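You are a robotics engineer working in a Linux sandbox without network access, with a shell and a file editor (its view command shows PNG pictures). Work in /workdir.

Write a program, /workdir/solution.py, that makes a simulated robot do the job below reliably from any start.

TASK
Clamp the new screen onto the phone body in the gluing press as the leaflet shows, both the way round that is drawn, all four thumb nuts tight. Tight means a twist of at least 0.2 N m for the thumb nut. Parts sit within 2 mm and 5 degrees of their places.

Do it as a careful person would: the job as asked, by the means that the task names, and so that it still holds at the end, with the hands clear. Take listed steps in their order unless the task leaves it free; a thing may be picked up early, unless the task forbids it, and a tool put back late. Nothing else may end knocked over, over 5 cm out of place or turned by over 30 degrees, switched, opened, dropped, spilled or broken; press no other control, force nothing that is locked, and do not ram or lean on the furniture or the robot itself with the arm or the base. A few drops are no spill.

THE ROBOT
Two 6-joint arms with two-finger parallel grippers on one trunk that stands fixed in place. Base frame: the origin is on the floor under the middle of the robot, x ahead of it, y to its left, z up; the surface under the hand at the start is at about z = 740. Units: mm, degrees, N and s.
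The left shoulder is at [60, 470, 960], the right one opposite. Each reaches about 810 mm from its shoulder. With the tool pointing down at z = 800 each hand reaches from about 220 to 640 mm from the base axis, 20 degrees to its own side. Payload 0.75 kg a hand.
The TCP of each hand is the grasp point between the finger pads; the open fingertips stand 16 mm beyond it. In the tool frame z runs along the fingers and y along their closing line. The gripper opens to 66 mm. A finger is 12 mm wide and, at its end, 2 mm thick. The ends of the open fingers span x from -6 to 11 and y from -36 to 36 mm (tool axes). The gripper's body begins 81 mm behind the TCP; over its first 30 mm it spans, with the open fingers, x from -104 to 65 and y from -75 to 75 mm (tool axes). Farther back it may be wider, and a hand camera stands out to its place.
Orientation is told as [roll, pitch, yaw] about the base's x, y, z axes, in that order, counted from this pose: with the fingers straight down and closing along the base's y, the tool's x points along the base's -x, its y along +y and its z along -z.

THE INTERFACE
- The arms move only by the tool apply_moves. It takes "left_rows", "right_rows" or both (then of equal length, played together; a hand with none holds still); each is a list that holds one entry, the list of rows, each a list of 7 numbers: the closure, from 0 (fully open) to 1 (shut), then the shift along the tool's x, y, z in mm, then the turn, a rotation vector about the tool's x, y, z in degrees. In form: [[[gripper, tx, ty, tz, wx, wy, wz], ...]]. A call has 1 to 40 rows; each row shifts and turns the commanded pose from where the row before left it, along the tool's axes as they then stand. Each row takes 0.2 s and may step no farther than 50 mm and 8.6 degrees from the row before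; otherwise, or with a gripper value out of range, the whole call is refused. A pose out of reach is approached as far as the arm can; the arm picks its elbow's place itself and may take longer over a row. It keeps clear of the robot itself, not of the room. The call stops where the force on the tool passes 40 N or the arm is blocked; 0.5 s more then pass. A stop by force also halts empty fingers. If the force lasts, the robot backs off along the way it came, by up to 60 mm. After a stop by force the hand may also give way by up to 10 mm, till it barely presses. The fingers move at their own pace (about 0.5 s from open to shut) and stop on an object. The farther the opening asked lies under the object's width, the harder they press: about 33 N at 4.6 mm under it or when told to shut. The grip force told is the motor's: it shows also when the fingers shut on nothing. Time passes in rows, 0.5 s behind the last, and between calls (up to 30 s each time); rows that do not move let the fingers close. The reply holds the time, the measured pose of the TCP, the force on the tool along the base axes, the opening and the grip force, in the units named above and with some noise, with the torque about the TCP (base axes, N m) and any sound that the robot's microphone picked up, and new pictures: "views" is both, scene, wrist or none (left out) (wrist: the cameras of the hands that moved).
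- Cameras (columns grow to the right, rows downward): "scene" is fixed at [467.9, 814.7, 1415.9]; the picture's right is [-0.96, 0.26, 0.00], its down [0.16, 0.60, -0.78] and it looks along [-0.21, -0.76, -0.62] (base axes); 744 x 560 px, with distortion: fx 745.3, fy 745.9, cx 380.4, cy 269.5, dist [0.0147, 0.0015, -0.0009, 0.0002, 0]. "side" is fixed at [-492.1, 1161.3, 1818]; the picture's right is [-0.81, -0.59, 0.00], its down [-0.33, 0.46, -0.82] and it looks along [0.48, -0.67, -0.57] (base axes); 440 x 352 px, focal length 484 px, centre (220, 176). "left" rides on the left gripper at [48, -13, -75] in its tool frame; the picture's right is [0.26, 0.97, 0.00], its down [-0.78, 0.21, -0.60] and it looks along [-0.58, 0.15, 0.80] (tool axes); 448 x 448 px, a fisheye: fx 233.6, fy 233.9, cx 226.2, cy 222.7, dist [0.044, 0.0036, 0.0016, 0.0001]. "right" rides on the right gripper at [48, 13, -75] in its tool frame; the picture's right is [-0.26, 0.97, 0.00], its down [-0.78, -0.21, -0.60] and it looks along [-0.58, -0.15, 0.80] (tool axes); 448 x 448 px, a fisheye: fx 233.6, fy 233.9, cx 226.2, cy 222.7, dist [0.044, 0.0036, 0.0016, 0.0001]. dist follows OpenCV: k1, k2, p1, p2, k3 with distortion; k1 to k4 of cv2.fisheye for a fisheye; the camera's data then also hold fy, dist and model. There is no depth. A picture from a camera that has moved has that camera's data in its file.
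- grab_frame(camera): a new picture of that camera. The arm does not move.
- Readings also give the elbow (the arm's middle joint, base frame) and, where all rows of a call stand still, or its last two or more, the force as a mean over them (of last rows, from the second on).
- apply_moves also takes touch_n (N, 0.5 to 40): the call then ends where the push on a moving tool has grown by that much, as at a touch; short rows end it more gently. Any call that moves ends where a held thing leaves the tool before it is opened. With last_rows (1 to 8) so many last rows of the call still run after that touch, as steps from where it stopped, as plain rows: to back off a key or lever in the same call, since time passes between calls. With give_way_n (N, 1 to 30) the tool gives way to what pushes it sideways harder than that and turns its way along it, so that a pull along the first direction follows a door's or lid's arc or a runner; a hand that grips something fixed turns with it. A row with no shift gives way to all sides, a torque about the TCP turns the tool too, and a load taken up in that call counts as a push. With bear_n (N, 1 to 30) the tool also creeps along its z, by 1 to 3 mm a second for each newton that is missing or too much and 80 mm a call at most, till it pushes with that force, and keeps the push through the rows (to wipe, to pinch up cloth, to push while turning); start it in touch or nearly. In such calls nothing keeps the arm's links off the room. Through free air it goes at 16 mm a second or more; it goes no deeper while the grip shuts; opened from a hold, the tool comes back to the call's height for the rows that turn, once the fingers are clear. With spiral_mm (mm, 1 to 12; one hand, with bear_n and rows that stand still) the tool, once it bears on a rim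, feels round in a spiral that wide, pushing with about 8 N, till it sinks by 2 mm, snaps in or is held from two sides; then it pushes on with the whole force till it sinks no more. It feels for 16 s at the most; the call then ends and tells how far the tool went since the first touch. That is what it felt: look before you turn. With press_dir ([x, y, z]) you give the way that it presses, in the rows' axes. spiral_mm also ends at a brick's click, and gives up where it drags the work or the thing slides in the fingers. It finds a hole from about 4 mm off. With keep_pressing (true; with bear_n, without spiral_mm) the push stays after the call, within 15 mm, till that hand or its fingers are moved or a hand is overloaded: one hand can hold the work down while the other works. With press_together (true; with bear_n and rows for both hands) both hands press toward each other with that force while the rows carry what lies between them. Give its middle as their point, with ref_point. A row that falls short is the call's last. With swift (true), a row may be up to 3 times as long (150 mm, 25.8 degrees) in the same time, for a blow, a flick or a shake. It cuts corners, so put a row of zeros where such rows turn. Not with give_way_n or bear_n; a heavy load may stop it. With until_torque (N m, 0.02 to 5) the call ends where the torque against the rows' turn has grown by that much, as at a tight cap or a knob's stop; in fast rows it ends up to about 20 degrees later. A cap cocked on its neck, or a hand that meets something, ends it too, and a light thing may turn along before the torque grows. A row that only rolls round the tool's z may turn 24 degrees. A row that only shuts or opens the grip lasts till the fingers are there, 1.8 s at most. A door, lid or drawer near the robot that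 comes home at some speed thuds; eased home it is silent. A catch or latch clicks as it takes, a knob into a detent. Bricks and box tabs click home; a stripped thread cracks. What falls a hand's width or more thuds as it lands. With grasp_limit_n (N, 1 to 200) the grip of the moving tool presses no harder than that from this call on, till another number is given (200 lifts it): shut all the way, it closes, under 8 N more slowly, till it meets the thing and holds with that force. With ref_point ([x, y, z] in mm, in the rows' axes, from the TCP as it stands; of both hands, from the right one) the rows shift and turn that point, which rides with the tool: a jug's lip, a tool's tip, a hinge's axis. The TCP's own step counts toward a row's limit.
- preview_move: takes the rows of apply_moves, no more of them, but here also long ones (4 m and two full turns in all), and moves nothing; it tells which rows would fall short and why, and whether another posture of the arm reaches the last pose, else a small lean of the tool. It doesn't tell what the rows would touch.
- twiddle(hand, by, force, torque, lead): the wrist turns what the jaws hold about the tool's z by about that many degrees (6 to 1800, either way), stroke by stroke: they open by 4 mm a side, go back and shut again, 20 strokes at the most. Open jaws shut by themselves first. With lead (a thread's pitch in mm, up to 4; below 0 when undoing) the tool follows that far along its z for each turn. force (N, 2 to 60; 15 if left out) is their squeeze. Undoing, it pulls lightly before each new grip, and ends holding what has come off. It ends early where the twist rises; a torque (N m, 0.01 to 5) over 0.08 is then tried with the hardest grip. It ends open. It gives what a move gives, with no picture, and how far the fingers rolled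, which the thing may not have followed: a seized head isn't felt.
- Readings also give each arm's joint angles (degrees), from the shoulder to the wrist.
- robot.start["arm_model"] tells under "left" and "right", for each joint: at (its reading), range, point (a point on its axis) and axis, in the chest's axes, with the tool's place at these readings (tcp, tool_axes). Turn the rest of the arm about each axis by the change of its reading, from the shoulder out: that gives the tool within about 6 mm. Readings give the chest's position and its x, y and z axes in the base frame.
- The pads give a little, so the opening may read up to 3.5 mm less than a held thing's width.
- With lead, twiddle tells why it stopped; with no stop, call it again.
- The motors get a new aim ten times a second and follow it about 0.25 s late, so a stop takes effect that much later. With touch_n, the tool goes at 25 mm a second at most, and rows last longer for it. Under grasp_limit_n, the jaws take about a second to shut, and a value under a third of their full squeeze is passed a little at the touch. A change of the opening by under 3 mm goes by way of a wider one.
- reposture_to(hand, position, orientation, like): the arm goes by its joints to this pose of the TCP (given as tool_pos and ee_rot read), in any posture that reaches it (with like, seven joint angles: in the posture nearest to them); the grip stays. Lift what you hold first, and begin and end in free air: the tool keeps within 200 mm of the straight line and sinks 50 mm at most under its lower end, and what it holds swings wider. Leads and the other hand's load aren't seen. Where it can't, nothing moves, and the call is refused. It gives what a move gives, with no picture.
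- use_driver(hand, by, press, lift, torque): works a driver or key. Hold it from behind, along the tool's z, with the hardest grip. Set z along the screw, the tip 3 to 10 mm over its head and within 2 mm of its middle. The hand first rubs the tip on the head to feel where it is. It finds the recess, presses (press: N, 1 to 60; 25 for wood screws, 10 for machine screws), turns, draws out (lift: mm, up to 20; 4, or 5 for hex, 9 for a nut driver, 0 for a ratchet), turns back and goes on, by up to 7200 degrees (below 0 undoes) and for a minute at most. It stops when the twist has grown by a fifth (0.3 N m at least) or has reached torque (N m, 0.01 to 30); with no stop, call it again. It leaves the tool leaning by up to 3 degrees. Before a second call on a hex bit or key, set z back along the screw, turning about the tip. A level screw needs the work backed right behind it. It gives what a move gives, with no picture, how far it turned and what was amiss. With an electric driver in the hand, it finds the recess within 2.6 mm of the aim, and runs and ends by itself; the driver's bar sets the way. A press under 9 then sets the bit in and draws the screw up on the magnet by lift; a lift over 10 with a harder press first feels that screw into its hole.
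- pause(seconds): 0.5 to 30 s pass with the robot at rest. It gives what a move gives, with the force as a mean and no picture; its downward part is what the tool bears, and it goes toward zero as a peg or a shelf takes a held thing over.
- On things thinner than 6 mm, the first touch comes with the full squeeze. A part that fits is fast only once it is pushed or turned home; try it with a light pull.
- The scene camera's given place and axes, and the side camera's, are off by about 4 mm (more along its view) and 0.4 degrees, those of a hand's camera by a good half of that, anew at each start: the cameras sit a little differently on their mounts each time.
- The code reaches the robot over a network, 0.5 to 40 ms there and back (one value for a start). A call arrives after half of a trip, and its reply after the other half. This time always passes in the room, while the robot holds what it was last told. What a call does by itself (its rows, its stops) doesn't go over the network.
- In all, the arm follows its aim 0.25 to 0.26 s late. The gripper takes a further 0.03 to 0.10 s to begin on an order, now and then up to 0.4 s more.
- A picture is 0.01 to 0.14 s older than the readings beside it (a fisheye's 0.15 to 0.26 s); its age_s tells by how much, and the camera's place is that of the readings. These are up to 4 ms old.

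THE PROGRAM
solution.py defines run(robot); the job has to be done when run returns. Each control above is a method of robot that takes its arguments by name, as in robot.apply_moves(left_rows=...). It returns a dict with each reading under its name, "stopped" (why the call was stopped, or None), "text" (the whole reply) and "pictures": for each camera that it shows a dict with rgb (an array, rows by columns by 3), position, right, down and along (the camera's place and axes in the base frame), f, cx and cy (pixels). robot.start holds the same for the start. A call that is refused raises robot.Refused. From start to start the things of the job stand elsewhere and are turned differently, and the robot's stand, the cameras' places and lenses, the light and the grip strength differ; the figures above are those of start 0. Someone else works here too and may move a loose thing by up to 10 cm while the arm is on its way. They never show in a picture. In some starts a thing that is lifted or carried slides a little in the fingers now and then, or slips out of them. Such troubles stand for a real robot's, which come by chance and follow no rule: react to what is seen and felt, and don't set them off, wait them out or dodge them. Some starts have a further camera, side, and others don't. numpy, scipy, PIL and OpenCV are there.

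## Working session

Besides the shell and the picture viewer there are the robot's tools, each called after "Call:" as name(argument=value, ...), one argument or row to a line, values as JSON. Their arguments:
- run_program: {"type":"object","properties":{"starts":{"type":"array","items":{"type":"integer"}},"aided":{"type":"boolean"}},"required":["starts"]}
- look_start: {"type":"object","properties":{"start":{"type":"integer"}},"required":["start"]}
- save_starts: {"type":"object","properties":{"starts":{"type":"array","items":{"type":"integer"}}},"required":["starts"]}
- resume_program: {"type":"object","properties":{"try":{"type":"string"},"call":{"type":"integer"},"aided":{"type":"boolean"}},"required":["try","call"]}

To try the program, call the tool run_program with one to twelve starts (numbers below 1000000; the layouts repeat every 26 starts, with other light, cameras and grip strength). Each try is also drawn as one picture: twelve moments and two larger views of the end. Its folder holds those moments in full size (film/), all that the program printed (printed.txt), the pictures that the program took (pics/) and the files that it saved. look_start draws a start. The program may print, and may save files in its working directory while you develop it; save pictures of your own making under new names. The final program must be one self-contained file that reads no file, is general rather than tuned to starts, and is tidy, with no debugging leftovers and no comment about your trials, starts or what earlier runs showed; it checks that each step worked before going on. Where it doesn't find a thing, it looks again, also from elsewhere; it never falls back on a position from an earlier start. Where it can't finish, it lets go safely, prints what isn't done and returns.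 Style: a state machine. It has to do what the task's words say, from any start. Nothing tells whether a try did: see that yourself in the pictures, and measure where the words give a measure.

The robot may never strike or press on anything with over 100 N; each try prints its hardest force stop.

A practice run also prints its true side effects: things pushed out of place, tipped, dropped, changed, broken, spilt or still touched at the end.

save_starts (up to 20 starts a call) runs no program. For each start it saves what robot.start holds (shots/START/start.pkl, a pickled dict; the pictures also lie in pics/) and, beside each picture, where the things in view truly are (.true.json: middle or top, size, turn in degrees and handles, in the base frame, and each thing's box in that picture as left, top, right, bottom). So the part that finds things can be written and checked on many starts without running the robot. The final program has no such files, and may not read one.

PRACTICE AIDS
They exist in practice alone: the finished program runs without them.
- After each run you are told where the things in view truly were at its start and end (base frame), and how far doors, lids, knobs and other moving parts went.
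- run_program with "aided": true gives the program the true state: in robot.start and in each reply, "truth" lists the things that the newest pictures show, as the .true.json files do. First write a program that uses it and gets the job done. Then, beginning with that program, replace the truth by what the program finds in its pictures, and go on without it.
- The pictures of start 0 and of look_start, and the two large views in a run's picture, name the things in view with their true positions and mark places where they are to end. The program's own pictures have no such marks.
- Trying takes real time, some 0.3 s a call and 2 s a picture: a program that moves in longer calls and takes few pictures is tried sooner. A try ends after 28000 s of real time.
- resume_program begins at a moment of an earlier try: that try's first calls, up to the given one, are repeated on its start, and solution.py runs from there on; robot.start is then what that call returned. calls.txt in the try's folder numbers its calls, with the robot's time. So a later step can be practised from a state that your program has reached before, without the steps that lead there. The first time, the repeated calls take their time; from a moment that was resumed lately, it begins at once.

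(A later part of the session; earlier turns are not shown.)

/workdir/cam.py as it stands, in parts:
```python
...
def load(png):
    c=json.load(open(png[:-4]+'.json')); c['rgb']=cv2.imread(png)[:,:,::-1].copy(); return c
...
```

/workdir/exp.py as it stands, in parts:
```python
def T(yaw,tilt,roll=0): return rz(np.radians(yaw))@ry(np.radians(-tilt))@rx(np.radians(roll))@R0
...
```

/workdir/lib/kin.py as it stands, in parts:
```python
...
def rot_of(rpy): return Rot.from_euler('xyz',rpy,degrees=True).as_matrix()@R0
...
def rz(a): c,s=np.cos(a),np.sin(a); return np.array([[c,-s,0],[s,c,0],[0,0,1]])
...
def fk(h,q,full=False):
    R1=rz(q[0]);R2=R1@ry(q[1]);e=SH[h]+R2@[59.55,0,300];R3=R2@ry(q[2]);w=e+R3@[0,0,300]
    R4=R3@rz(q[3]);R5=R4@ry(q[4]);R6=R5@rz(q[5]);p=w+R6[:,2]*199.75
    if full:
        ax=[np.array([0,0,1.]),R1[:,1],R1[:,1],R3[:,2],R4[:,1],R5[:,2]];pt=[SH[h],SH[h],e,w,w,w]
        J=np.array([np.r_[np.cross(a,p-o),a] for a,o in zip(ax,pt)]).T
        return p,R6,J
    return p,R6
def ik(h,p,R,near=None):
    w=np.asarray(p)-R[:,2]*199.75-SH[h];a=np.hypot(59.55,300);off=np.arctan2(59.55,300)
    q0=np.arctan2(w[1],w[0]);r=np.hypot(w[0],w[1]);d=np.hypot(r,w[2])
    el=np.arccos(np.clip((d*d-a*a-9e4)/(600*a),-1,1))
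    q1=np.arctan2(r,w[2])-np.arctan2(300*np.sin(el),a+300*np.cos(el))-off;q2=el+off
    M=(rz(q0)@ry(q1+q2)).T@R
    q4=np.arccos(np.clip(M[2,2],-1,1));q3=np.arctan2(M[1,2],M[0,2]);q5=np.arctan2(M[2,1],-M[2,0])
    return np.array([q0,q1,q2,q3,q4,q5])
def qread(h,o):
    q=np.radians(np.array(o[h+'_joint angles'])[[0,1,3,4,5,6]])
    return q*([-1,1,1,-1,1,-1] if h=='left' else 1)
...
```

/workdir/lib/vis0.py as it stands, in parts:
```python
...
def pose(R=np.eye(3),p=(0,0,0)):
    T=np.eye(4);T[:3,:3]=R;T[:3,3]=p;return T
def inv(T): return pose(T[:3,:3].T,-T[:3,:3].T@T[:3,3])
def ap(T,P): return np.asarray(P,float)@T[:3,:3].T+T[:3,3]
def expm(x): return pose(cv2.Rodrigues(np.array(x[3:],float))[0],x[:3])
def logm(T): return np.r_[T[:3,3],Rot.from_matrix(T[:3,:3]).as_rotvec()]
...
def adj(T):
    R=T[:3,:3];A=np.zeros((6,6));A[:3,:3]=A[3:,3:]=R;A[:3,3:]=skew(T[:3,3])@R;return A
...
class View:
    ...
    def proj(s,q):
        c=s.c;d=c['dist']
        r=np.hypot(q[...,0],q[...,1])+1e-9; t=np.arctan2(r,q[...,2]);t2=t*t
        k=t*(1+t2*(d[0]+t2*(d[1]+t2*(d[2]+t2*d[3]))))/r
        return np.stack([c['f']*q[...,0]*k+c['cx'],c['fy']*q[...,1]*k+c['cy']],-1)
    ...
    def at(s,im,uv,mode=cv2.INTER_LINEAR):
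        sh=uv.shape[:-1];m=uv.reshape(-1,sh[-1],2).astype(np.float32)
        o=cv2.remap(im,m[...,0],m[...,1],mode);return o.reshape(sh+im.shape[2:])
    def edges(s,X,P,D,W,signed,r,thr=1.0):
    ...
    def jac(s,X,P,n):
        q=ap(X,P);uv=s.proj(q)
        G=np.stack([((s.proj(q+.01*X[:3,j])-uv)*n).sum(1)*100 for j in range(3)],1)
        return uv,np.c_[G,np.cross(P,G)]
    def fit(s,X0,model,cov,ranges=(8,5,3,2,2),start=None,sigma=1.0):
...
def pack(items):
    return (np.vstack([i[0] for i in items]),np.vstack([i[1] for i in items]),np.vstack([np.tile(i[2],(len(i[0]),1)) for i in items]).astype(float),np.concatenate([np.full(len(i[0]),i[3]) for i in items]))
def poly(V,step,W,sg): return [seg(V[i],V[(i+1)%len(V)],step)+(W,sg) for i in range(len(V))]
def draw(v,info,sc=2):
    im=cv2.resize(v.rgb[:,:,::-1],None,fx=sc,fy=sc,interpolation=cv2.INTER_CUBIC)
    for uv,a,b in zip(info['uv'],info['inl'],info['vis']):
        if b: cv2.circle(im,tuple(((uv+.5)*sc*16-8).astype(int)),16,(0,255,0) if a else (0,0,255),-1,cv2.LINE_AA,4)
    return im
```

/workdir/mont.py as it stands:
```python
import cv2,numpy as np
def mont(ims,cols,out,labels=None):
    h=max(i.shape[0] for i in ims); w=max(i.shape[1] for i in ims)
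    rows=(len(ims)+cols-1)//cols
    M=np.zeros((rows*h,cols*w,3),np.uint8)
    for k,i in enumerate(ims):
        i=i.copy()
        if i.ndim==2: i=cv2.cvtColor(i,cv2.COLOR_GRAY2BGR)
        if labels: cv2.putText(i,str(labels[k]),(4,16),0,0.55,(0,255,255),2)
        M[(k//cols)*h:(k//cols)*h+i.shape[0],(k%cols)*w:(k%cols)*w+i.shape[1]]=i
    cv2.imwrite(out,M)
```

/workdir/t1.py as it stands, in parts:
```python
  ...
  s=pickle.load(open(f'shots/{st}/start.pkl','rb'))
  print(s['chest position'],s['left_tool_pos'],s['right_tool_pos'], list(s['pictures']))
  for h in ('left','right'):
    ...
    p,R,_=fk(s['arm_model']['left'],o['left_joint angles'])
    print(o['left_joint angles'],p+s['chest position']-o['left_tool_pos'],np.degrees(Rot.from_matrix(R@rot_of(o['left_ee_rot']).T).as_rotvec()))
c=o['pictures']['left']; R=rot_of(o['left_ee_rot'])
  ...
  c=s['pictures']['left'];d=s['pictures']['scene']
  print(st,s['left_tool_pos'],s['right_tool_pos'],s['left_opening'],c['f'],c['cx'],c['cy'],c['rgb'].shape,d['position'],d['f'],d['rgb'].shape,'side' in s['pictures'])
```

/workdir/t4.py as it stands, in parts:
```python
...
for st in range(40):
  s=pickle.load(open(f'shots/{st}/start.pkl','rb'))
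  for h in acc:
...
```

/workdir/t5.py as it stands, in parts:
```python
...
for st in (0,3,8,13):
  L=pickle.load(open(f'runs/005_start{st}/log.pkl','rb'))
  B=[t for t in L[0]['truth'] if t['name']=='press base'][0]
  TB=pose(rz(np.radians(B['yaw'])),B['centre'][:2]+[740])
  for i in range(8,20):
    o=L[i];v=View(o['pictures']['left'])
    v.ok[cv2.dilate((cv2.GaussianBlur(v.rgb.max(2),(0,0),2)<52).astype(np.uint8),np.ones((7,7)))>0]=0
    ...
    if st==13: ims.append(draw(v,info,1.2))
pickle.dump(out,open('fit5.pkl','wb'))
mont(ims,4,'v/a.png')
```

View /workdir/v/a.png

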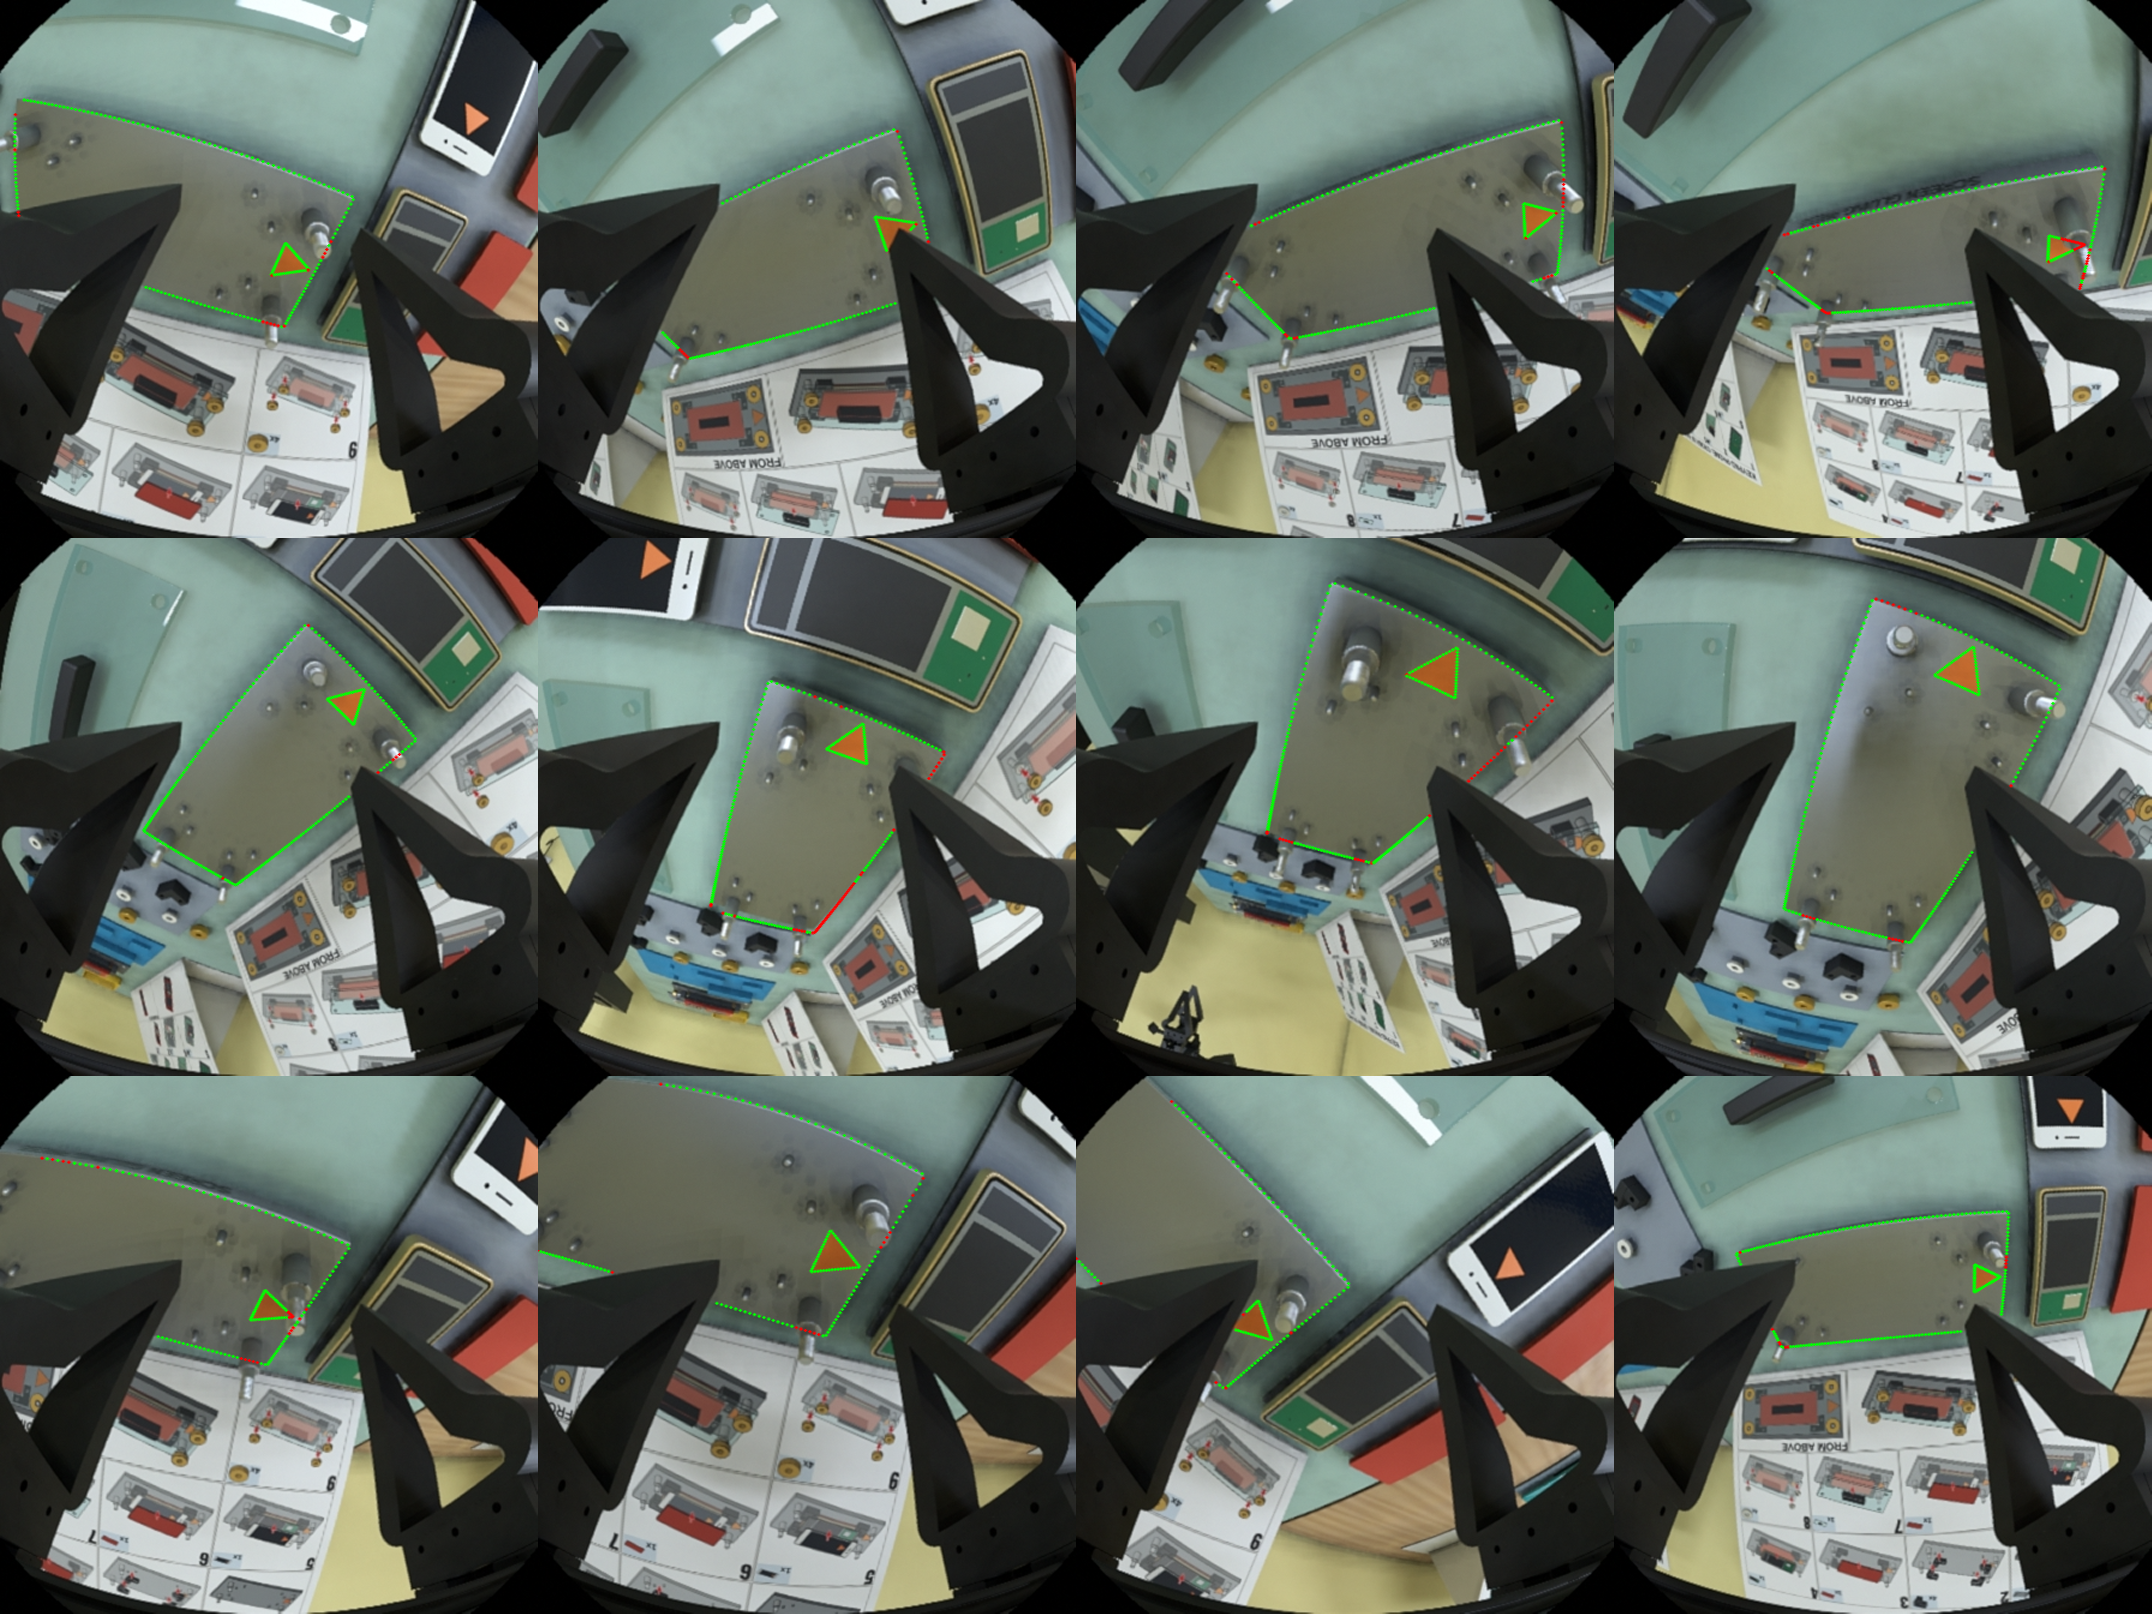

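```bash
cd /workdir; cat > t6.py <<'E'
import sys; sys.path.insert(0,'lib')
from vis0 import *
from mont import *
from scipy.optimize import least_squares
np.set_printoptions(precision=2,suppress=True,linewidth=180)
def base(eye):
    return pack(poly([(-110,-55,12),(110,-55,12),(110,55,12),(-110,55,12)],3,(.6,1.5,1.),False)+poly([(-106,0,12),(-84,-13,12),(-84,13,12)],1.5,(0,.3,.3),False))
F=pickle.load(open('fit5.pkl','rb'))
res={}
for st in (0,3,8,13):
  L=pickle.load(open(f'runs/005_start{st}/log.pkl','rb'))
  B=[t for t in L[0]['truth'] if t['name']=='press base'][0]
  TB=pose(rz(np.radians(B['yaw'])),B['centre'][:2]+[740])
  V=[View(L[i]['pictures']['left']) for i in range(8,20)]
  for v in V: v.ok[cv2.dilate((cv2.GaussianBlur(v.rgb.max(2),(0,0),2)<52).astype(np.uint8),np.ones((7,7)))>0]=0
  Ms=[inv(pose(rot_of(L[i]['left_ee_rot']),L[i]['left_tool_pos']))@v.T for i,v in zip(range(8,20),V)]
  M=Ms[0]@expm(np.mean([logm(inv(Ms[0])@m) for m in Ms],0))
  print('mount',M[:3,3],np.std([logm(inv(M)@m)*[1,1,1,57,57,57] for m in Ms],0))
  Q=[]
  for v in V: T=v.T@inv(M);Q.append(ik('left',T[:3,3],T[:3,:3]))
  sig=np.r_[[.01,.01,.01,.03,.03,.03],[1.5]*3,[.004]*3,[.4,.4,1,1e-5,1e-5,.006]]
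  def X(th,k):
    th=th*sig;p,R=fk('left',Q[k]+th[:6]);return inv(pose(R,p)@M@expm(th[6:12]))@TB@expm(th[12:18])
  good=[k for k in range(12) if F[st,k+8][2]>.8]
  def r1(th): return np.concatenate([np.linalg.cholesky(F[st,k+8][1]).T@logm(inv(F[st,k+8][0])@X(th,k))*.2 for k in good]+[th])
  th=least_squares(r1,np.zeros(18),loss='cauchy').x
  for it in range(3):
    ms=[]
    for k,v in enumerate(V):
        P,D,W,sg=base(0);m,n,g,vis,_=v.edges(X(th,k),P,D,W,sg,3 if it<2 else 2);ms.append((P[g],m[g],n[g]))
    def r2(th): return np.concatenate([((v.proj(ap(X(th,k),P))-m)*n).sum(1)*2 for k,(v,(P,m,n)) in enumerate(zip(V,ms))]+[th*2])
    s=least_squares(r2,th,loss='soft_l1');th=s.x
  print(st,'dq',np.degrees(th*sig)[:6],'mount',(th*sig)[6:12]*[1,1,1,57,57,57],'base',(th*sig)[12:]*[1,1,1,57,57,57],'med res px',np.median(abs(s.fun))/2)
  for k,v in enumerate(V):
    X0=X(th,k);X1,info=v.fit(X0,base,np.diag([3,3,3,.02,.02,.02])**2,ranges=(3,2,2))
    tip=inv(M)[:3,3]+inv(M)[:3,2]*15
    print('  ',k,round(info['frac'],2),ap(inv(X1),tip)-ap(inv(X0),tip),np.degrees(logm(inv(X0)@X1)[3:]),np.degrees(Q[k]-Q[k-1]))
    res[st,k+8]=(X0,X1)
pickle.dump(res,open('fit6.pkl','wb'))
E
python3 t6.py
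```

```text
mount [ 48.84 -13.02 -75.11] [1.   0.29 0.36 0.02 0.04 0.02]
0 dq [-0.1   0.16 -0.52  0.16  0.44  0.28] mount [-2.22  1.7  -0.16  0.06 -0.07 -0.02] base [-0.13 -0.14  2.33  0.    0.    0.2 ] med res px 0.24382047039335997
   0 0.95 [-0.44  0.04 -0.31] [-0.04  0.23  0.17] [  5.94   6.83  -0.81  -3.64   2.11 -22.23]
   1 0.96 [-0.14 -0.07 -0.64] [-0.12  0.17 -0.04] [-0.08  1.   -0.6   0.03 -1.01 44.52]
   2 0.92 [-0.16  0.41 -0.15] [-0.    0.13  0.07] [ -6.86  -0.08   1.73   1.04 -10.39  -7.  ]
   3 0.61 [0.28 0.15 0.4 ] [ 0.34 -0.17 -0.07] [ -0.58  -8.54  24.13   5.41 -30.24  -5.77]
   4 0.96 [-0.36 -0.02 -0.23] [-0.18  0.17  0.08] [  7.83   6.78 -29.65  -6.57  46.54  38.4 ]
   5 0.97 [-0.14  0.31  0.23] [ 0.17  0.07 -0.03] [ 4.48 -0.02  7.56 -0.03 -8.   24.68]
   6 0.89 [-0.11 -0.24 -0.23] [-0.2   0.08  0.07] [  3.44  -0.99   7.32 -22.35 -13.89  17.58]
   7 0.93 [0.62 0.08 0.66] [ 0.28 -0.28 -0.07] [-11.14  14.33 -31.86  29.17  32.72 -26.53]
   8 0.87 [-0.87  0.62 -1.08] [-0.29  0.3   0.37] [  -1.92  -17.48   38.51   15.55  -38.82 -106.1 ]
   9 0.9 [ 0.19 -0.06  0.05] [ 0.01  0.01 -0.27] [  4.89   4.13 -11.25  -8.76   7.48  12.14]
   10 0.94 [-0.29  0.11 -0.55] [-0.15  0.08  0.04] [  2.58  -2.84   5.06 -13.59   8.98 -18.91]
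   11 0.93 [-1.1   0.1  -0.38] [-0.05  0.27  0.17] [ -8.58  -3.13 -10.14   3.75   4.53  49.24]
mount [ 46.7  -12.33 -74.82] [0.8  0.27 0.27 0.06 0.03 0.05]
3 dq [ 0.77  0.19 -0.73  0.32  4.12  2.34] mount [ 2.1   0.61  1.77  0.16 -0.15 -0.08] base [-4.67 -2.4   4.68  0.    0.    0.17] med res px 0.24731639508738382
   0 0.96 [-0.02  0.12  0.4 ] [ 0.23 -0.05  0.05] [  5.74   6.95  -2.37  -4.35   3.16 -22.62]
   1 0.96 [ 0.29 -0.16  0.11] [-0.1  -0.02 -0.08] [ 0.08  0.38  0.79 -0.02 -1.73 45.28]
   2 0.91 [-0.07  0.37  0.01] [0.19 0.08 0.05] [ -6.22   0.27   1.68   1.68 -10.79  -6.82]
   3 0.78 [ 0.06  0.15 -0.12] [0.24 0.1  0.13] [ -1.2   -9.76  26.     6.76 -30.66  -7.45]
   4 0.97 [0.5  0.15 0.89] [ 0.08 -0.17 -0.12] [  8.07   7.76 -31.55  -8.47  47.18  39.92]
   5 0.93 [-0.06  0.08  0.09] [ 0.03  0.02 -0.01] [ 3.92  0.27  9.5  -0.05 -8.85 23.87]
   6 0.89 [-0.03 -0.07 -0.02] [-0.01  0.07 -0.1 ] [  3.32  -3.36   9.33 -20.7  -16.46  15.69]
   7 0.94 [0.31 0.59 1.5 ] [ 0.75 -0.29 -0.09] [-10.03  19.55 -42.5   27.18  40.07 -22.95]
   8 0.87 [-0.45  0.55 -0.89] [ 0.   -0.03  0.24] [  -2.77  -21.2    46.54   14.86  -42.2  -105.38]
   9 0.94 [0.32 0.3  0.82] [0.57 0.06 0.14] [  4.57   4.47 -12.02  -7.7    7.46  10.79]
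   10 0.93 [-0.35  0.42  0.03] [0.4  0.19 0.04] [  2.46  -3.01   5.83 -13.43   7.89 -20.29]
   11 0.9 [-0.62  0.58 -0.74] [0.11 0.11 0.07] [ -7.96  -2.32 -11.24   4.24   4.93  49.96]
mount [ 46.84 -12.15 -74.87] [0.67 0.25 0.29 0.06 0.04 0.03]
8 dq [-0.42  0.83 -0.71  2.02  1.58 -4.  ] mount [ 0.87 -0.1   1.89 -0.16  0.05 -0.  ] base [0.43 1.03 0.02 0.   0.   0.39] med res px 0.2988954455636002
   0 0.84 [ 0.44  0.34 -0.88] [ 0.64 -0.13  0.13] [  6.68   8.12  -2.1   -3.79   1.38 -20.66]
   1 0.93 [ 0.76  0.63 -1.67] [ 1.11 -0.49  0.16] [ 0.08  1.02  0.72 -0.06 -1.61 44.37]
   2 0.86 [ 1.36 -0.04 -1.81] [ 0.7  -0.43  0.32] [ -7.32  -0.02   1.79   0.46 -10.5   -6.7 ]
   3 0.79 [ 1.3  -1.21 -1.81] [ 0.55 -0.39  0.49] [ -0.81  -6.95  20.63   6.02 -28.62  -6.65]
   4 0.94 [-0.02  1.23 -0.74] [ 0.69 -0.18 -0.03] [  8.8    4.16 -25.95  -6.68  45.88  39.47]
   5 0.88 [-0.21  1.27  0.02] [ 0.96  0.13 -0.1 ] [ 4.88  1.45  5.77  0.04 -7.79 25.34]
   6 0.87 [-0.26  1.46 -0.99] [ 1.33 -0.03 -0.16] [  4.48  -0.05   5.64 -25.88 -11.24  22.73]
   7 0.94 [-0.09 -0.19  0.52] [-0.14  0.18 -0.  ] [-13.17  10.35 -23.26  33.34  26.31 -34.86]
   8 0.86 [ 0.3  -0.2  -0.69] [0.44 0.04 0.25] [  -2.34  -13.76   30.48   18.55  -34.64 -109.26]
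   9 0.88 [0.15 0.11 0.37] [ 0.05 -0.29  0.16] [  5.34   3.89 -10.   -10.97   6.32  15.09]
   10 0.92 [-0.07  0.17  0.17] [ 0.35 -0.06  0.14] [  3.04  -2.58   3.52 -14.79  10.14 -16.25]
   11 0.8 [ 0.71  0.42 -1.03] [ 0.34 -0.33  0.28] [-9.65 -5.65 -7.25  3.74  4.38 47.39]
mount [ 46.79 -11.71 -74.84] [0.9  0.44 0.43 0.04 0.05 0.04]
13 dq [ 1.12 -0.44  0.4  -2.42  1.82  0.69] mount [ 1.21  0.34  1.79  0.01 -0.06 -0.04] base [-0.13 -3.4   2.08  0.    0.    0.18] med res px 0.245804212203995
   0 0.93 [-0.71  0.43 -0.51] [0.15 0.3  0.24] [  5.95   8.9   -3.09  -3.13   2.53 -22.4 ]
   1 0.95 [-0.2   0.36 -0.2 ] [-0.13  0.08  0.02] [ 0.1   0.72  0.37 -0.36 -1.44 45.39]
   2 0.9 [-0.13  0.36 -0.24] [0.17 0.13 0.02] [ -7.06  -0.31   2.38   0.39 -10.49  -6.95]
   3 0.79 [-0.19  0.5  -0.01] [0.18 0.15 0.15] [ -0.07  -7.44  21.18   0.27 -28.98  -0.29]
   4 0.98 [-0.22 -0.08 -0.28] [-0.2   0.13  0.03] [  8.04   5.11 -27.42  -0.55  46.08  33.08]
   5 0.96 [-0.24 -0.28  0.21] [-0.14  0.08 -0.04] [ 4.82  1.32  5.65 -0.22 -7.06 24.99]
   6 0.88 [-0.15 -0.43 -0.1 ] [-0.23  0.2  -0.08] [  4.02  -0.2    6.3  -24.68 -11.66  21.  ]
   7 0.94 [0.39 0.07 0.61] [ 0.14 -0.23 -0.04] [-12.79  10.42 -23.63  32.47  25.69 -32.58]
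   8 0.87 [-0.8   0.85 -1.34] [-0.29  0.15  0.27] [  -1.65  -14.12   31.47   16.36  -35.52 -106.76]
   9 0.91 [-0.06  0.09  0.12] [0.21 0.18 0.08] [  4.8    3.77 -10.33  -9.98   6.89  13.22]
   10 0.95 [-0.73  0.41 -0.73] [0.25 0.38 0.08] [  3.14  -1.99   3.   -13.91  10.66 -17.12]
   11 0.96 [-1.13  0.43 -0.51] [0.14 0.3  0.21] [-9.31 -6.18 -5.87  3.34  3.29 48.41]
```

```bash
cd /workdir; cat > t7.py <<'E'
import sys; sys.path.insert(0,'lib')
from vis0 import *
np.set_printoptions(precision=2,suppress=True,linewidth=180)
for st in (0,3,8,13):
  L=pickle.load(open(f'runs/005_start{st}/log.pkl','rb'))
  for h in ('left','right'):
    A=[];b=[];Rs=[];dq=[];dp=[]
    for o in L:
        if h in o.get('pictures',{}):
            c=o['pictures'][h];R=rot_of(o[h+'_ee_rot'])
            A.append(np.c_[R,np.eye(3)]);b.append(c['position']-o[h+'_tool_pos'])
            Rs.append(R.T@View(c).T[:3,:3])
        p,R=fk(h,qread(h,o));dp.append(np.r_[p-o[h+'_tool_pos'],np.degrees(Rot.from_matrix(R@rot_of(o[h+'_ee_rot']).T).as_rotvec())])
    A=np.vstack(A);b=np.concatenate(b);x=np.linalg.lstsq(A,b,rcond=None)[0]
    m=Rot.from_matrix(Rs).mean()
    print(st,h,x,np.std(A@x-b),np.round(m.as_euler('ZYX',degrees=True),2),np.degrees((Rot.from_matrix(Rs)*m.inv()).as_rotvec()).std(0),np.mean(dp,0),np.std(dp,0))
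print(np.round(m.as_matrix(),4))
E
python3 t7.py
```

```text
0 left [ 47.56 -12.61 -75.25  -1.6    0.65  -0.29] 0.14279363453502958 [ 75.14  -0.02 -36.64] [0.04 0.03 0.03] [-0.06  0.    0.   -0.01  0.03 -0.05] [0.24 0.21 0.24 0.05 0.06 0.03]
0 right [ 47.72  12.66 -75.03   0.58  -0.39   0.26] 0.13593583604365816 [104.8   -0.03 -36.63] [0.03 0.02 0.03] [-0.15  0.01  0.01 -0.01  0.04  0.06] [0.23 0.17 0.24 0.05 0.05 0.08]
3 left [ 47.62 -12.67 -75.08   1.25  -0.42  -0.13] 0.12988926653016977 [ 75.25  -0.05 -36.58] [0.04 0.06 0.03] [-0.04 -0.01 -0.04  0.03  0.02 -0.06] [0.24 0.25 0.25 0.05 0.05 0.04]
3 right [ 47.74  12.6  -74.78  -0.47   0.45   0.53] 0.1378227189792867 [104.92  -0.02 -36.57] [0.06 0.03 0.02] [-0.08 -0.03 -0.07 -0.    0.04  0.06] [0.21 0.2  0.29 0.04 0.05 0.04]
8 left [ 47.59 -12.69 -75.     1.17  -0.14  -0.02] 0.1331890022234931 [ 75.11   0.08 -36.64] [0.03 0.06 0.03] [-0.03 -0.04 -0.07  0.03  0.03 -0.03] [0.21 0.32 0.22 0.06 0.06 0.05]
8 right [ 47.62  12.56 -75.02  -0.5    0.28   0.29] 0.12176873230535105 [104.79   0.07 -36.64] [0.04 0.06 0.04] [-0.09 -0.02  0.03 -0.01  0.05  0.03] [0.21 0.23 0.23 0.05 0.06 0.06]
13 left [ 47.71 -12.67 -74.82   1.65   0.25   0.18] 0.16715623017118392 [ 75.06   0.06 -36.6 ] [0.05 0.04 0.02] [ 0.01  0.    0.    0.02  0.02 -0.04] [0.25 0.27 0.23 0.04 0.05 0.06]
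13 right [ 47.69  12.59 -75.23  -0.68   0.3    0.1 ] 0.1702563017775763 [104.75   0.03 -36.56] [0.05 0.05 0.03] [-0.01  0.    0.05  0.    0.01  0.06] [0.26 0.22 0.27 0.05 0.05 0.05]
[[-0.25 -0.78 -0.58]
 [ 0.97 -0.2  -0.15]
 [-0.   -0.6   0.8 ]]
```

```bash
cd /workdir; cat > t8.py <<'E'
import sys; sys.path.insert(0,'lib')
from vis0 import *
from mont import *
from scipy.optimize import least_squares
np.set_printoptions(precision=2,suppress=True,linewidth=180)
R=pickle.load(open('fit6.pkl','rb'))
VV=[]
for st in (0,3,13):
  L=pickle.load(open(f'runs/005_start{st}/log.pkl','rb'))
  for i in range(8,20):
    v=View(L[i]['pictures']['left']);v.ok[cv2.dilate((cv2.GaussianBlur(v.rgb.max(2),(0,0),2)<45).astype(np.uint8),np.ones((7,7)))>0]=0
    VV.append((v,R[st,i][1]))
# bright pin tips
for px,py in [(-72,22.5),(-72,-22.5),(-56,38.5),(-56,-38.5),(72,22.5),(56,38.5),(56,-38.5)]:
    P=np.array([px,py,20.])
    for it in range(2):
      obs=[]
      for v,X in VV:
        uv=v.proj(ap(X,P));x,y=np.round(uv).astype(int)
        if not(8<x<440 and 8<y<440) or not v.ok[y-4:y+5,x-4:x+5].all(): continue
        w=v.lab[y-4:y+5,x-4:x+5,0];w=np.maximum(w-(np.median(w)+w.max())/2,0)
        yy,xx=np.mgrid[-4:5,-4:5];obs.append((v,X,np.array([x+(w*xx).sum()/w.sum(),y+(w*yy).sum()/w.sum()])))
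      s=least_squares(lambda P:np.concatenate([v.proj(ap(X,P))-m for v,X,m in obs]),P,loss='cauchy',f_scale=.5);P=s.x
    print(P,len(obs),np.median(abs(s.fun)))
ims=[]
for z in (12,31,33,35,54,55):
    S=9;U,W=np.meshgrid(-115+np.arange(70*S)/S,-60+np.arange(70*S)/S)
    P=np.stack([U,W,U*0+z],-1);st=[]
    for v,X in VV:
        uv=v.proj(ap(X,P));im=v.at(v.rgb,uv,cv2.INTER_CUBIC).astype(np.float32);im[v.at(v.ok,uv,cv2.INTER_NEAREST)==0]=np.nan;st.append(im)
    im=np.clip((np.nanmean(st,0)-50)*2,0,255).astype(np.uint8)[:,:,::-1].copy()
    for k in range(5,70,10): cv2.line(im,(k*S,0),(k*S,700),(0,0,120),1)
    for k in range(0,70,10): cv2.line(im,(0,k*S),(700,k*S),(0,0,120),1)
    ims.append(im)
mont(ims,3,'v/a.png',(12,31,33,35,54,55))
E
python3 t8.py
```

```text
[-71.53  21.19  20.02] 30 0.12854166983015602
[-71.46 -21.95  20.32] 35 0.2416232149789863
[-55.73  37.2   19.85] 27 0.2032135105547468
[-55.93 -37.82  20.01] 36 0.24821071819403073
[71.01 21.02 19.84] 27 0.17362316973441239
[55.21 36.86 20.13] 29 0.17148100819161982
[ 55.08 -37.82  19.78] 24 0.22466358479790927
```

View /workdir/v/a.png

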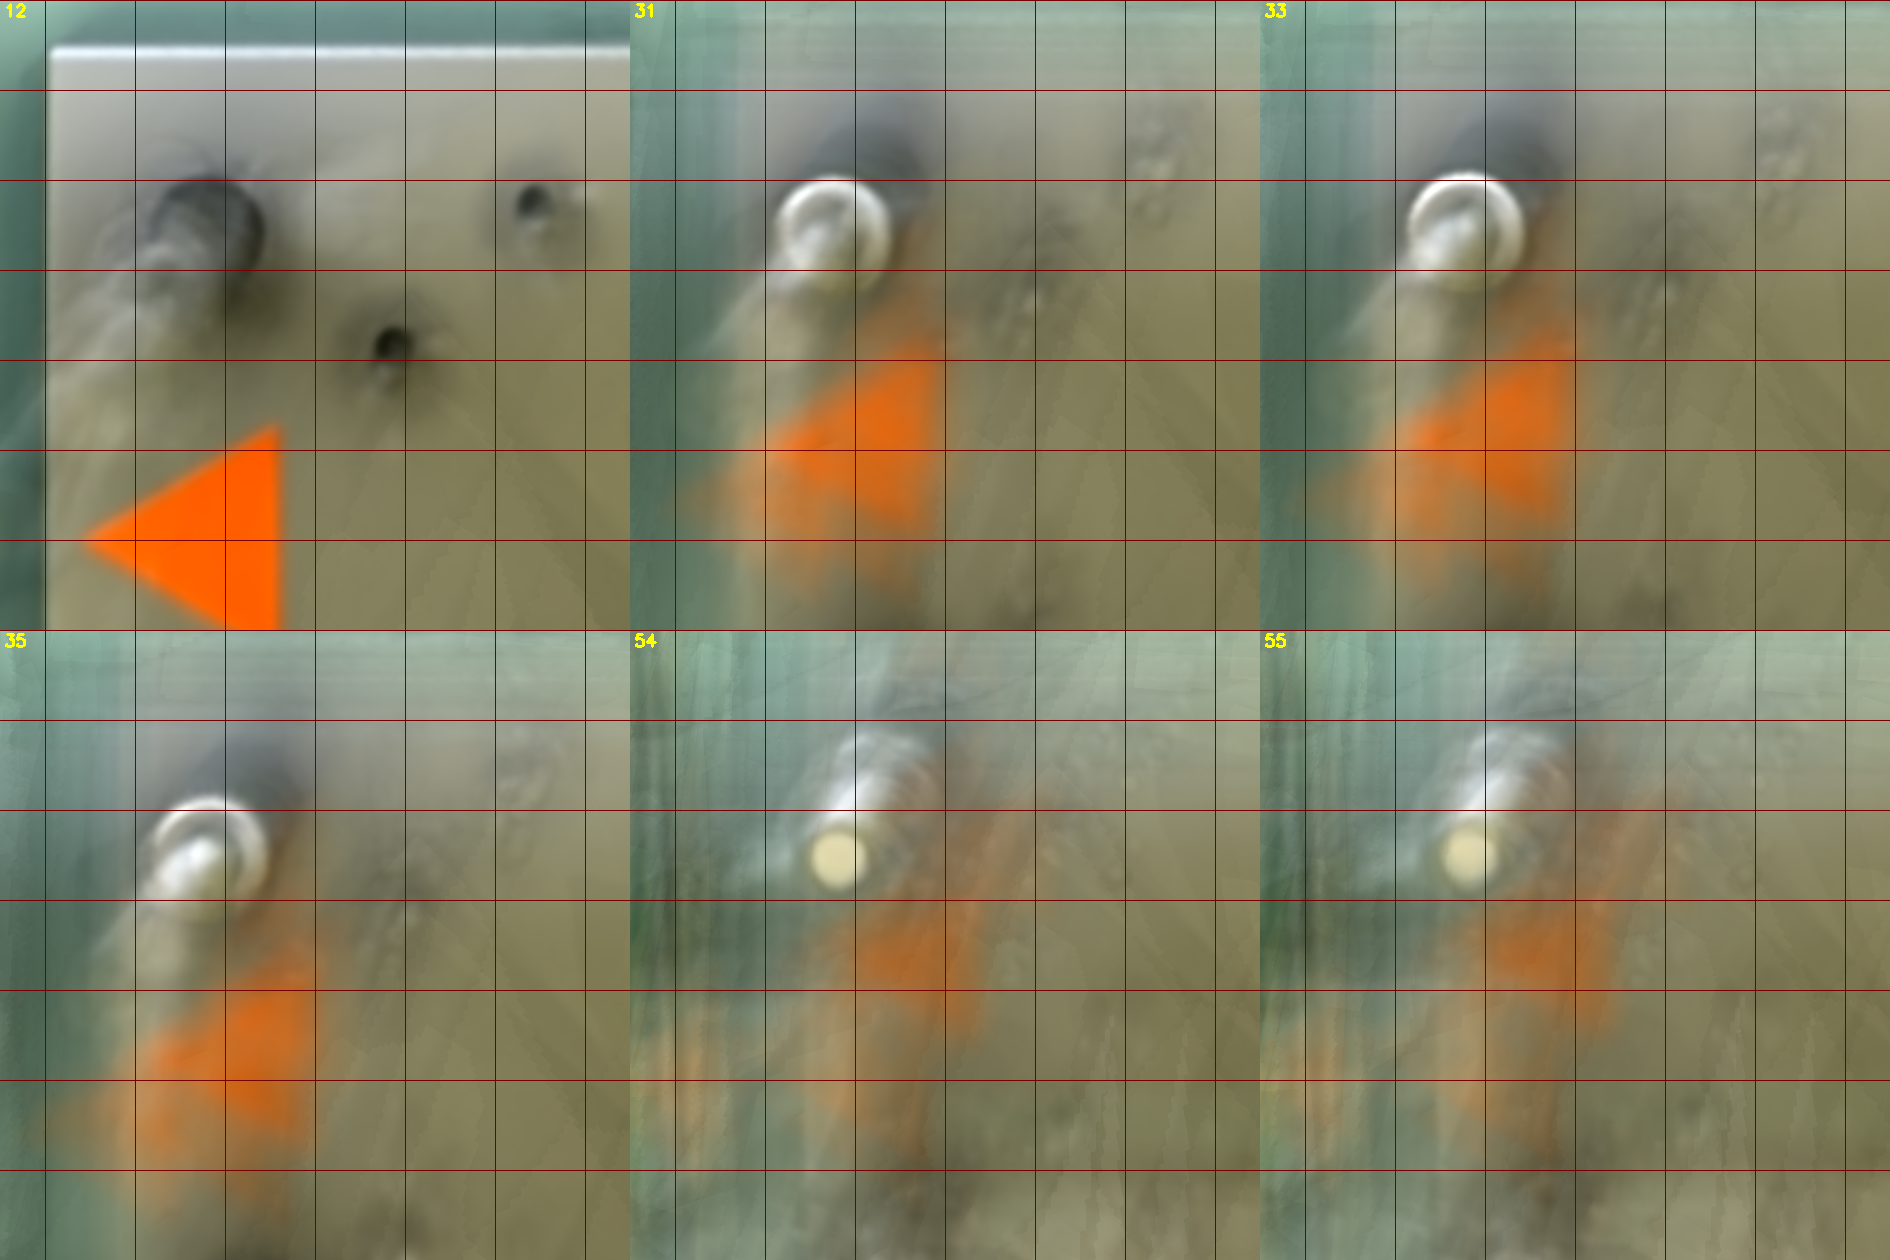

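```bash
cd /workdir; cat > t9.py <<'E'
import sys; sys.path.insert(0,'lib')
from vis0 import *
from mont import *
from scipy.optimize import least_squares
np.set_printoptions(precision=2,suppress=True,linewidth=180)
def MOUNT(h):
    s=1 if h=='right' else -1
    return pose(Rot.from_euler('ZYX',[90+s*14.83,0,-36.6],degrees=True).as_matrix(),[47.65,s*12.65,-75])
# lines: far edge (x,y at z=13 and z=-50), tip edge (y,z at x=-2 and x=7), outer edge (x,y at z=10, z=-20)
g0=np.array([-3.5,0,-13,1, 0,14.5,0,14.5, 10,2.5,18,12.])
def model(g,op):
    it=[]
    for s in (1,-1):
        L=[((g[0],g[1],13),(g[2],g[3],-50),2.5),((7,g[6],g[7]),(-2,g[4],g[5]),1.),((g[10],g[11],-20),(g[8],g[9],12),1.5)]
        for (a,b,st),n in zip(L,(25,8,20)):
            a=np.array([a[0],s*(op/2+a[1]),a[2]]);b=np.array([b[0],s*(op/2+b[1]),b[2]])
            P=a+(b-a)*((np.arange(n)+.5)/n)[:,None];D=np.tile((b-a)/np.linalg.norm(b-a),(n,1))
            it.append((P,D*s,(1,0,0),True))
    return pack(it)
groups=[]
for st in range(40):
  s=pickle.load(open(f'shots/{st}/start.pkl','rb'))
  for h in ('left','right'): groups.append((h,[(View(s['pictures'][h]),66)]))
for st in (0,3,8,13):
  L=pickle.load(open(f'runs/005_start{st}/log.pkl','rb'))
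  groups.append(('left',[(View(L[i]['pictures']['left']),op) for i,op in ((2,66),(3,L[3]['left_opening']),(4,L[4]['left_opening']),(12,66))]))
cov=np.diag([1.5,1.5,1.5,.004,.004,.004])**2
g=g0.copy();Xs=[inv(MOUNT(h)) for h,_ in groups]
sig=np.array([1.5]*3+[.004]*3)
for it,r in enumerate((12,8,5,3,2,2)):
    A=np.eye(12)*.01;b=(g0-g)*.01;keep=[];E=[]
    for k,(h,vs) in enumerate(groups):
        Jg=[];Jx=[];ee=[];ww=[]
        for v,op in vs:
            P,D,W,sg=model(g,op);m,n,good,vis,sc=v.edges(Xs[k],P,D,W,sg,r,2.5)
            uv,J=v.jac(Xs[k],P,n);e=((m-uv)*n).sum(1)
            Jg.append(np.stack([((v.proj(ap(Xs[k],model(g+.01*np.eye(12)[j],op)[0]))-uv)*n).sum(1)*100 for j in range(12)],1))
            Jx.append(J@adj(inv(Xs[k])));ee.append(e);ww.append(good/(1+(e/r*2)**2)**2)
        Jg,Jx,e,w=np.vstack(Jg),np.vstack(Jx),np.concatenate(ee),np.concatenate(ww);E.append(e[w>0])
        x0=logm(Xs[k]@MOUNT(h));Hx=np.linalg.inv((Jx.T*w)@Jx+np.diag(1/sig**2));bx=Jx.T@(w*e)-x0/sig**2;C=(Jg.T*w)@Jx
        A+=(Jg.T*w)@Jg-C@Hx@C.T;b+=Jg.T@(w*e)-C@Hx@bx;keep.append((Hx,bx,C))
    dg=np.linalg.solve(A,b);g+=dg
    for k,(Hx,bx,C) in enumerate(keep): Xs[k]=expm(Hx@(bx-C.T@dg))@Xs[k]
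    print(g,np.median(abs(np.concatenate(E))),np.mean([len(e) for e in E]))
D=np.array([np.r_[inv(X)[:3,3]-MOUNT(h)[:3,3],np.degrees(logm(X@MOUNT(h))[3:])] for X,(h,_) in zip(Xs,groups)])
print(D[:80:2].mean(0),D[1:80:2].mean(0),D.std(0));print(D[[0,80,6,81,16,82,26,83]])
print(np.sqrt(np.diag(keep[0][0]))*[1,1,1,57,57,57])
ims=[]
for k in (0,1,2,3,80):
  for v,op in groups[k][1]:
    X,info=v.fit(Xs[k],lambda e:model(g,op),cov*1e-6,ranges=(2,));ims.append(draw(v,info,1.1))
mont(ims,4,'v/a.png')
E
python3 t9.py
```

```text
[ -2.64   0.21 -20.54   4.14   0.05  15.64  -0.04  16.79   9.36   4.47  16.2   16.85] 2.8697324106913196 117.38095238095238
[ -2.71   0.39 -24.27   6.06   0.01  16.21   0.01  16.84   9.08   5.12  15.74  18.04] 0.45947955334955615 117.30952380952381
[ -2.62   0.36 -25.04   6.5   -0.03  16.21   0.06  16.78   9.13   4.9   15.69  18.12] 0.12515674776312868 115.86904761904762
[ -2.57   0.34 -25.06   6.52  -0.04  16.16   0.06  16.74   9.17   4.7   15.67  18.14] 0.09091998503106084 114.96428571428571
[ -2.55   0.33 -25.04   6.52  -0.05  16.15   0.06  16.7    9.18   4.67  15.67  18.13] 0.08840849326127206 114.89285714285714
[ -2.55   0.34 -25.05   6.52  -0.05  16.15   0.05  16.7    9.18   4.67  15.67  18.14] 0.08767636161168199 114.76190476190476
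[-0.   -0.19  0.13  0.   -0.06 -0.01] [ 0.13 -0.12 -0.32  0.01 -0.03 -0.03] [1.62 1.35 2.19 0.08 0.08 0.13]
[[-1.64 -1.74 -0.51 -0.01 -0.01  0.13]
 [-1.66 -1.79 -0.63 -0.09 -0.05  0.14]
 [-0.92  1.69  2.75 -0.09 -0.13  0.18]
 [-0.98  1.69  2.76 -0.13 -0.15  0.16]
 [-0.93  1.38  3.36 -0.01 -0.04  0.04]
 [-0.86  1.5   3.42  0.02  0.02 -0.03]
 [-1.15  1.18  1.66 -0.05 -0.07 -0.07]
 [-1.22  1.18  1.77 -0.09 -0.11 -0.09]]
[0.28 0.28 0.23 0.17 0.16 0.08]
```

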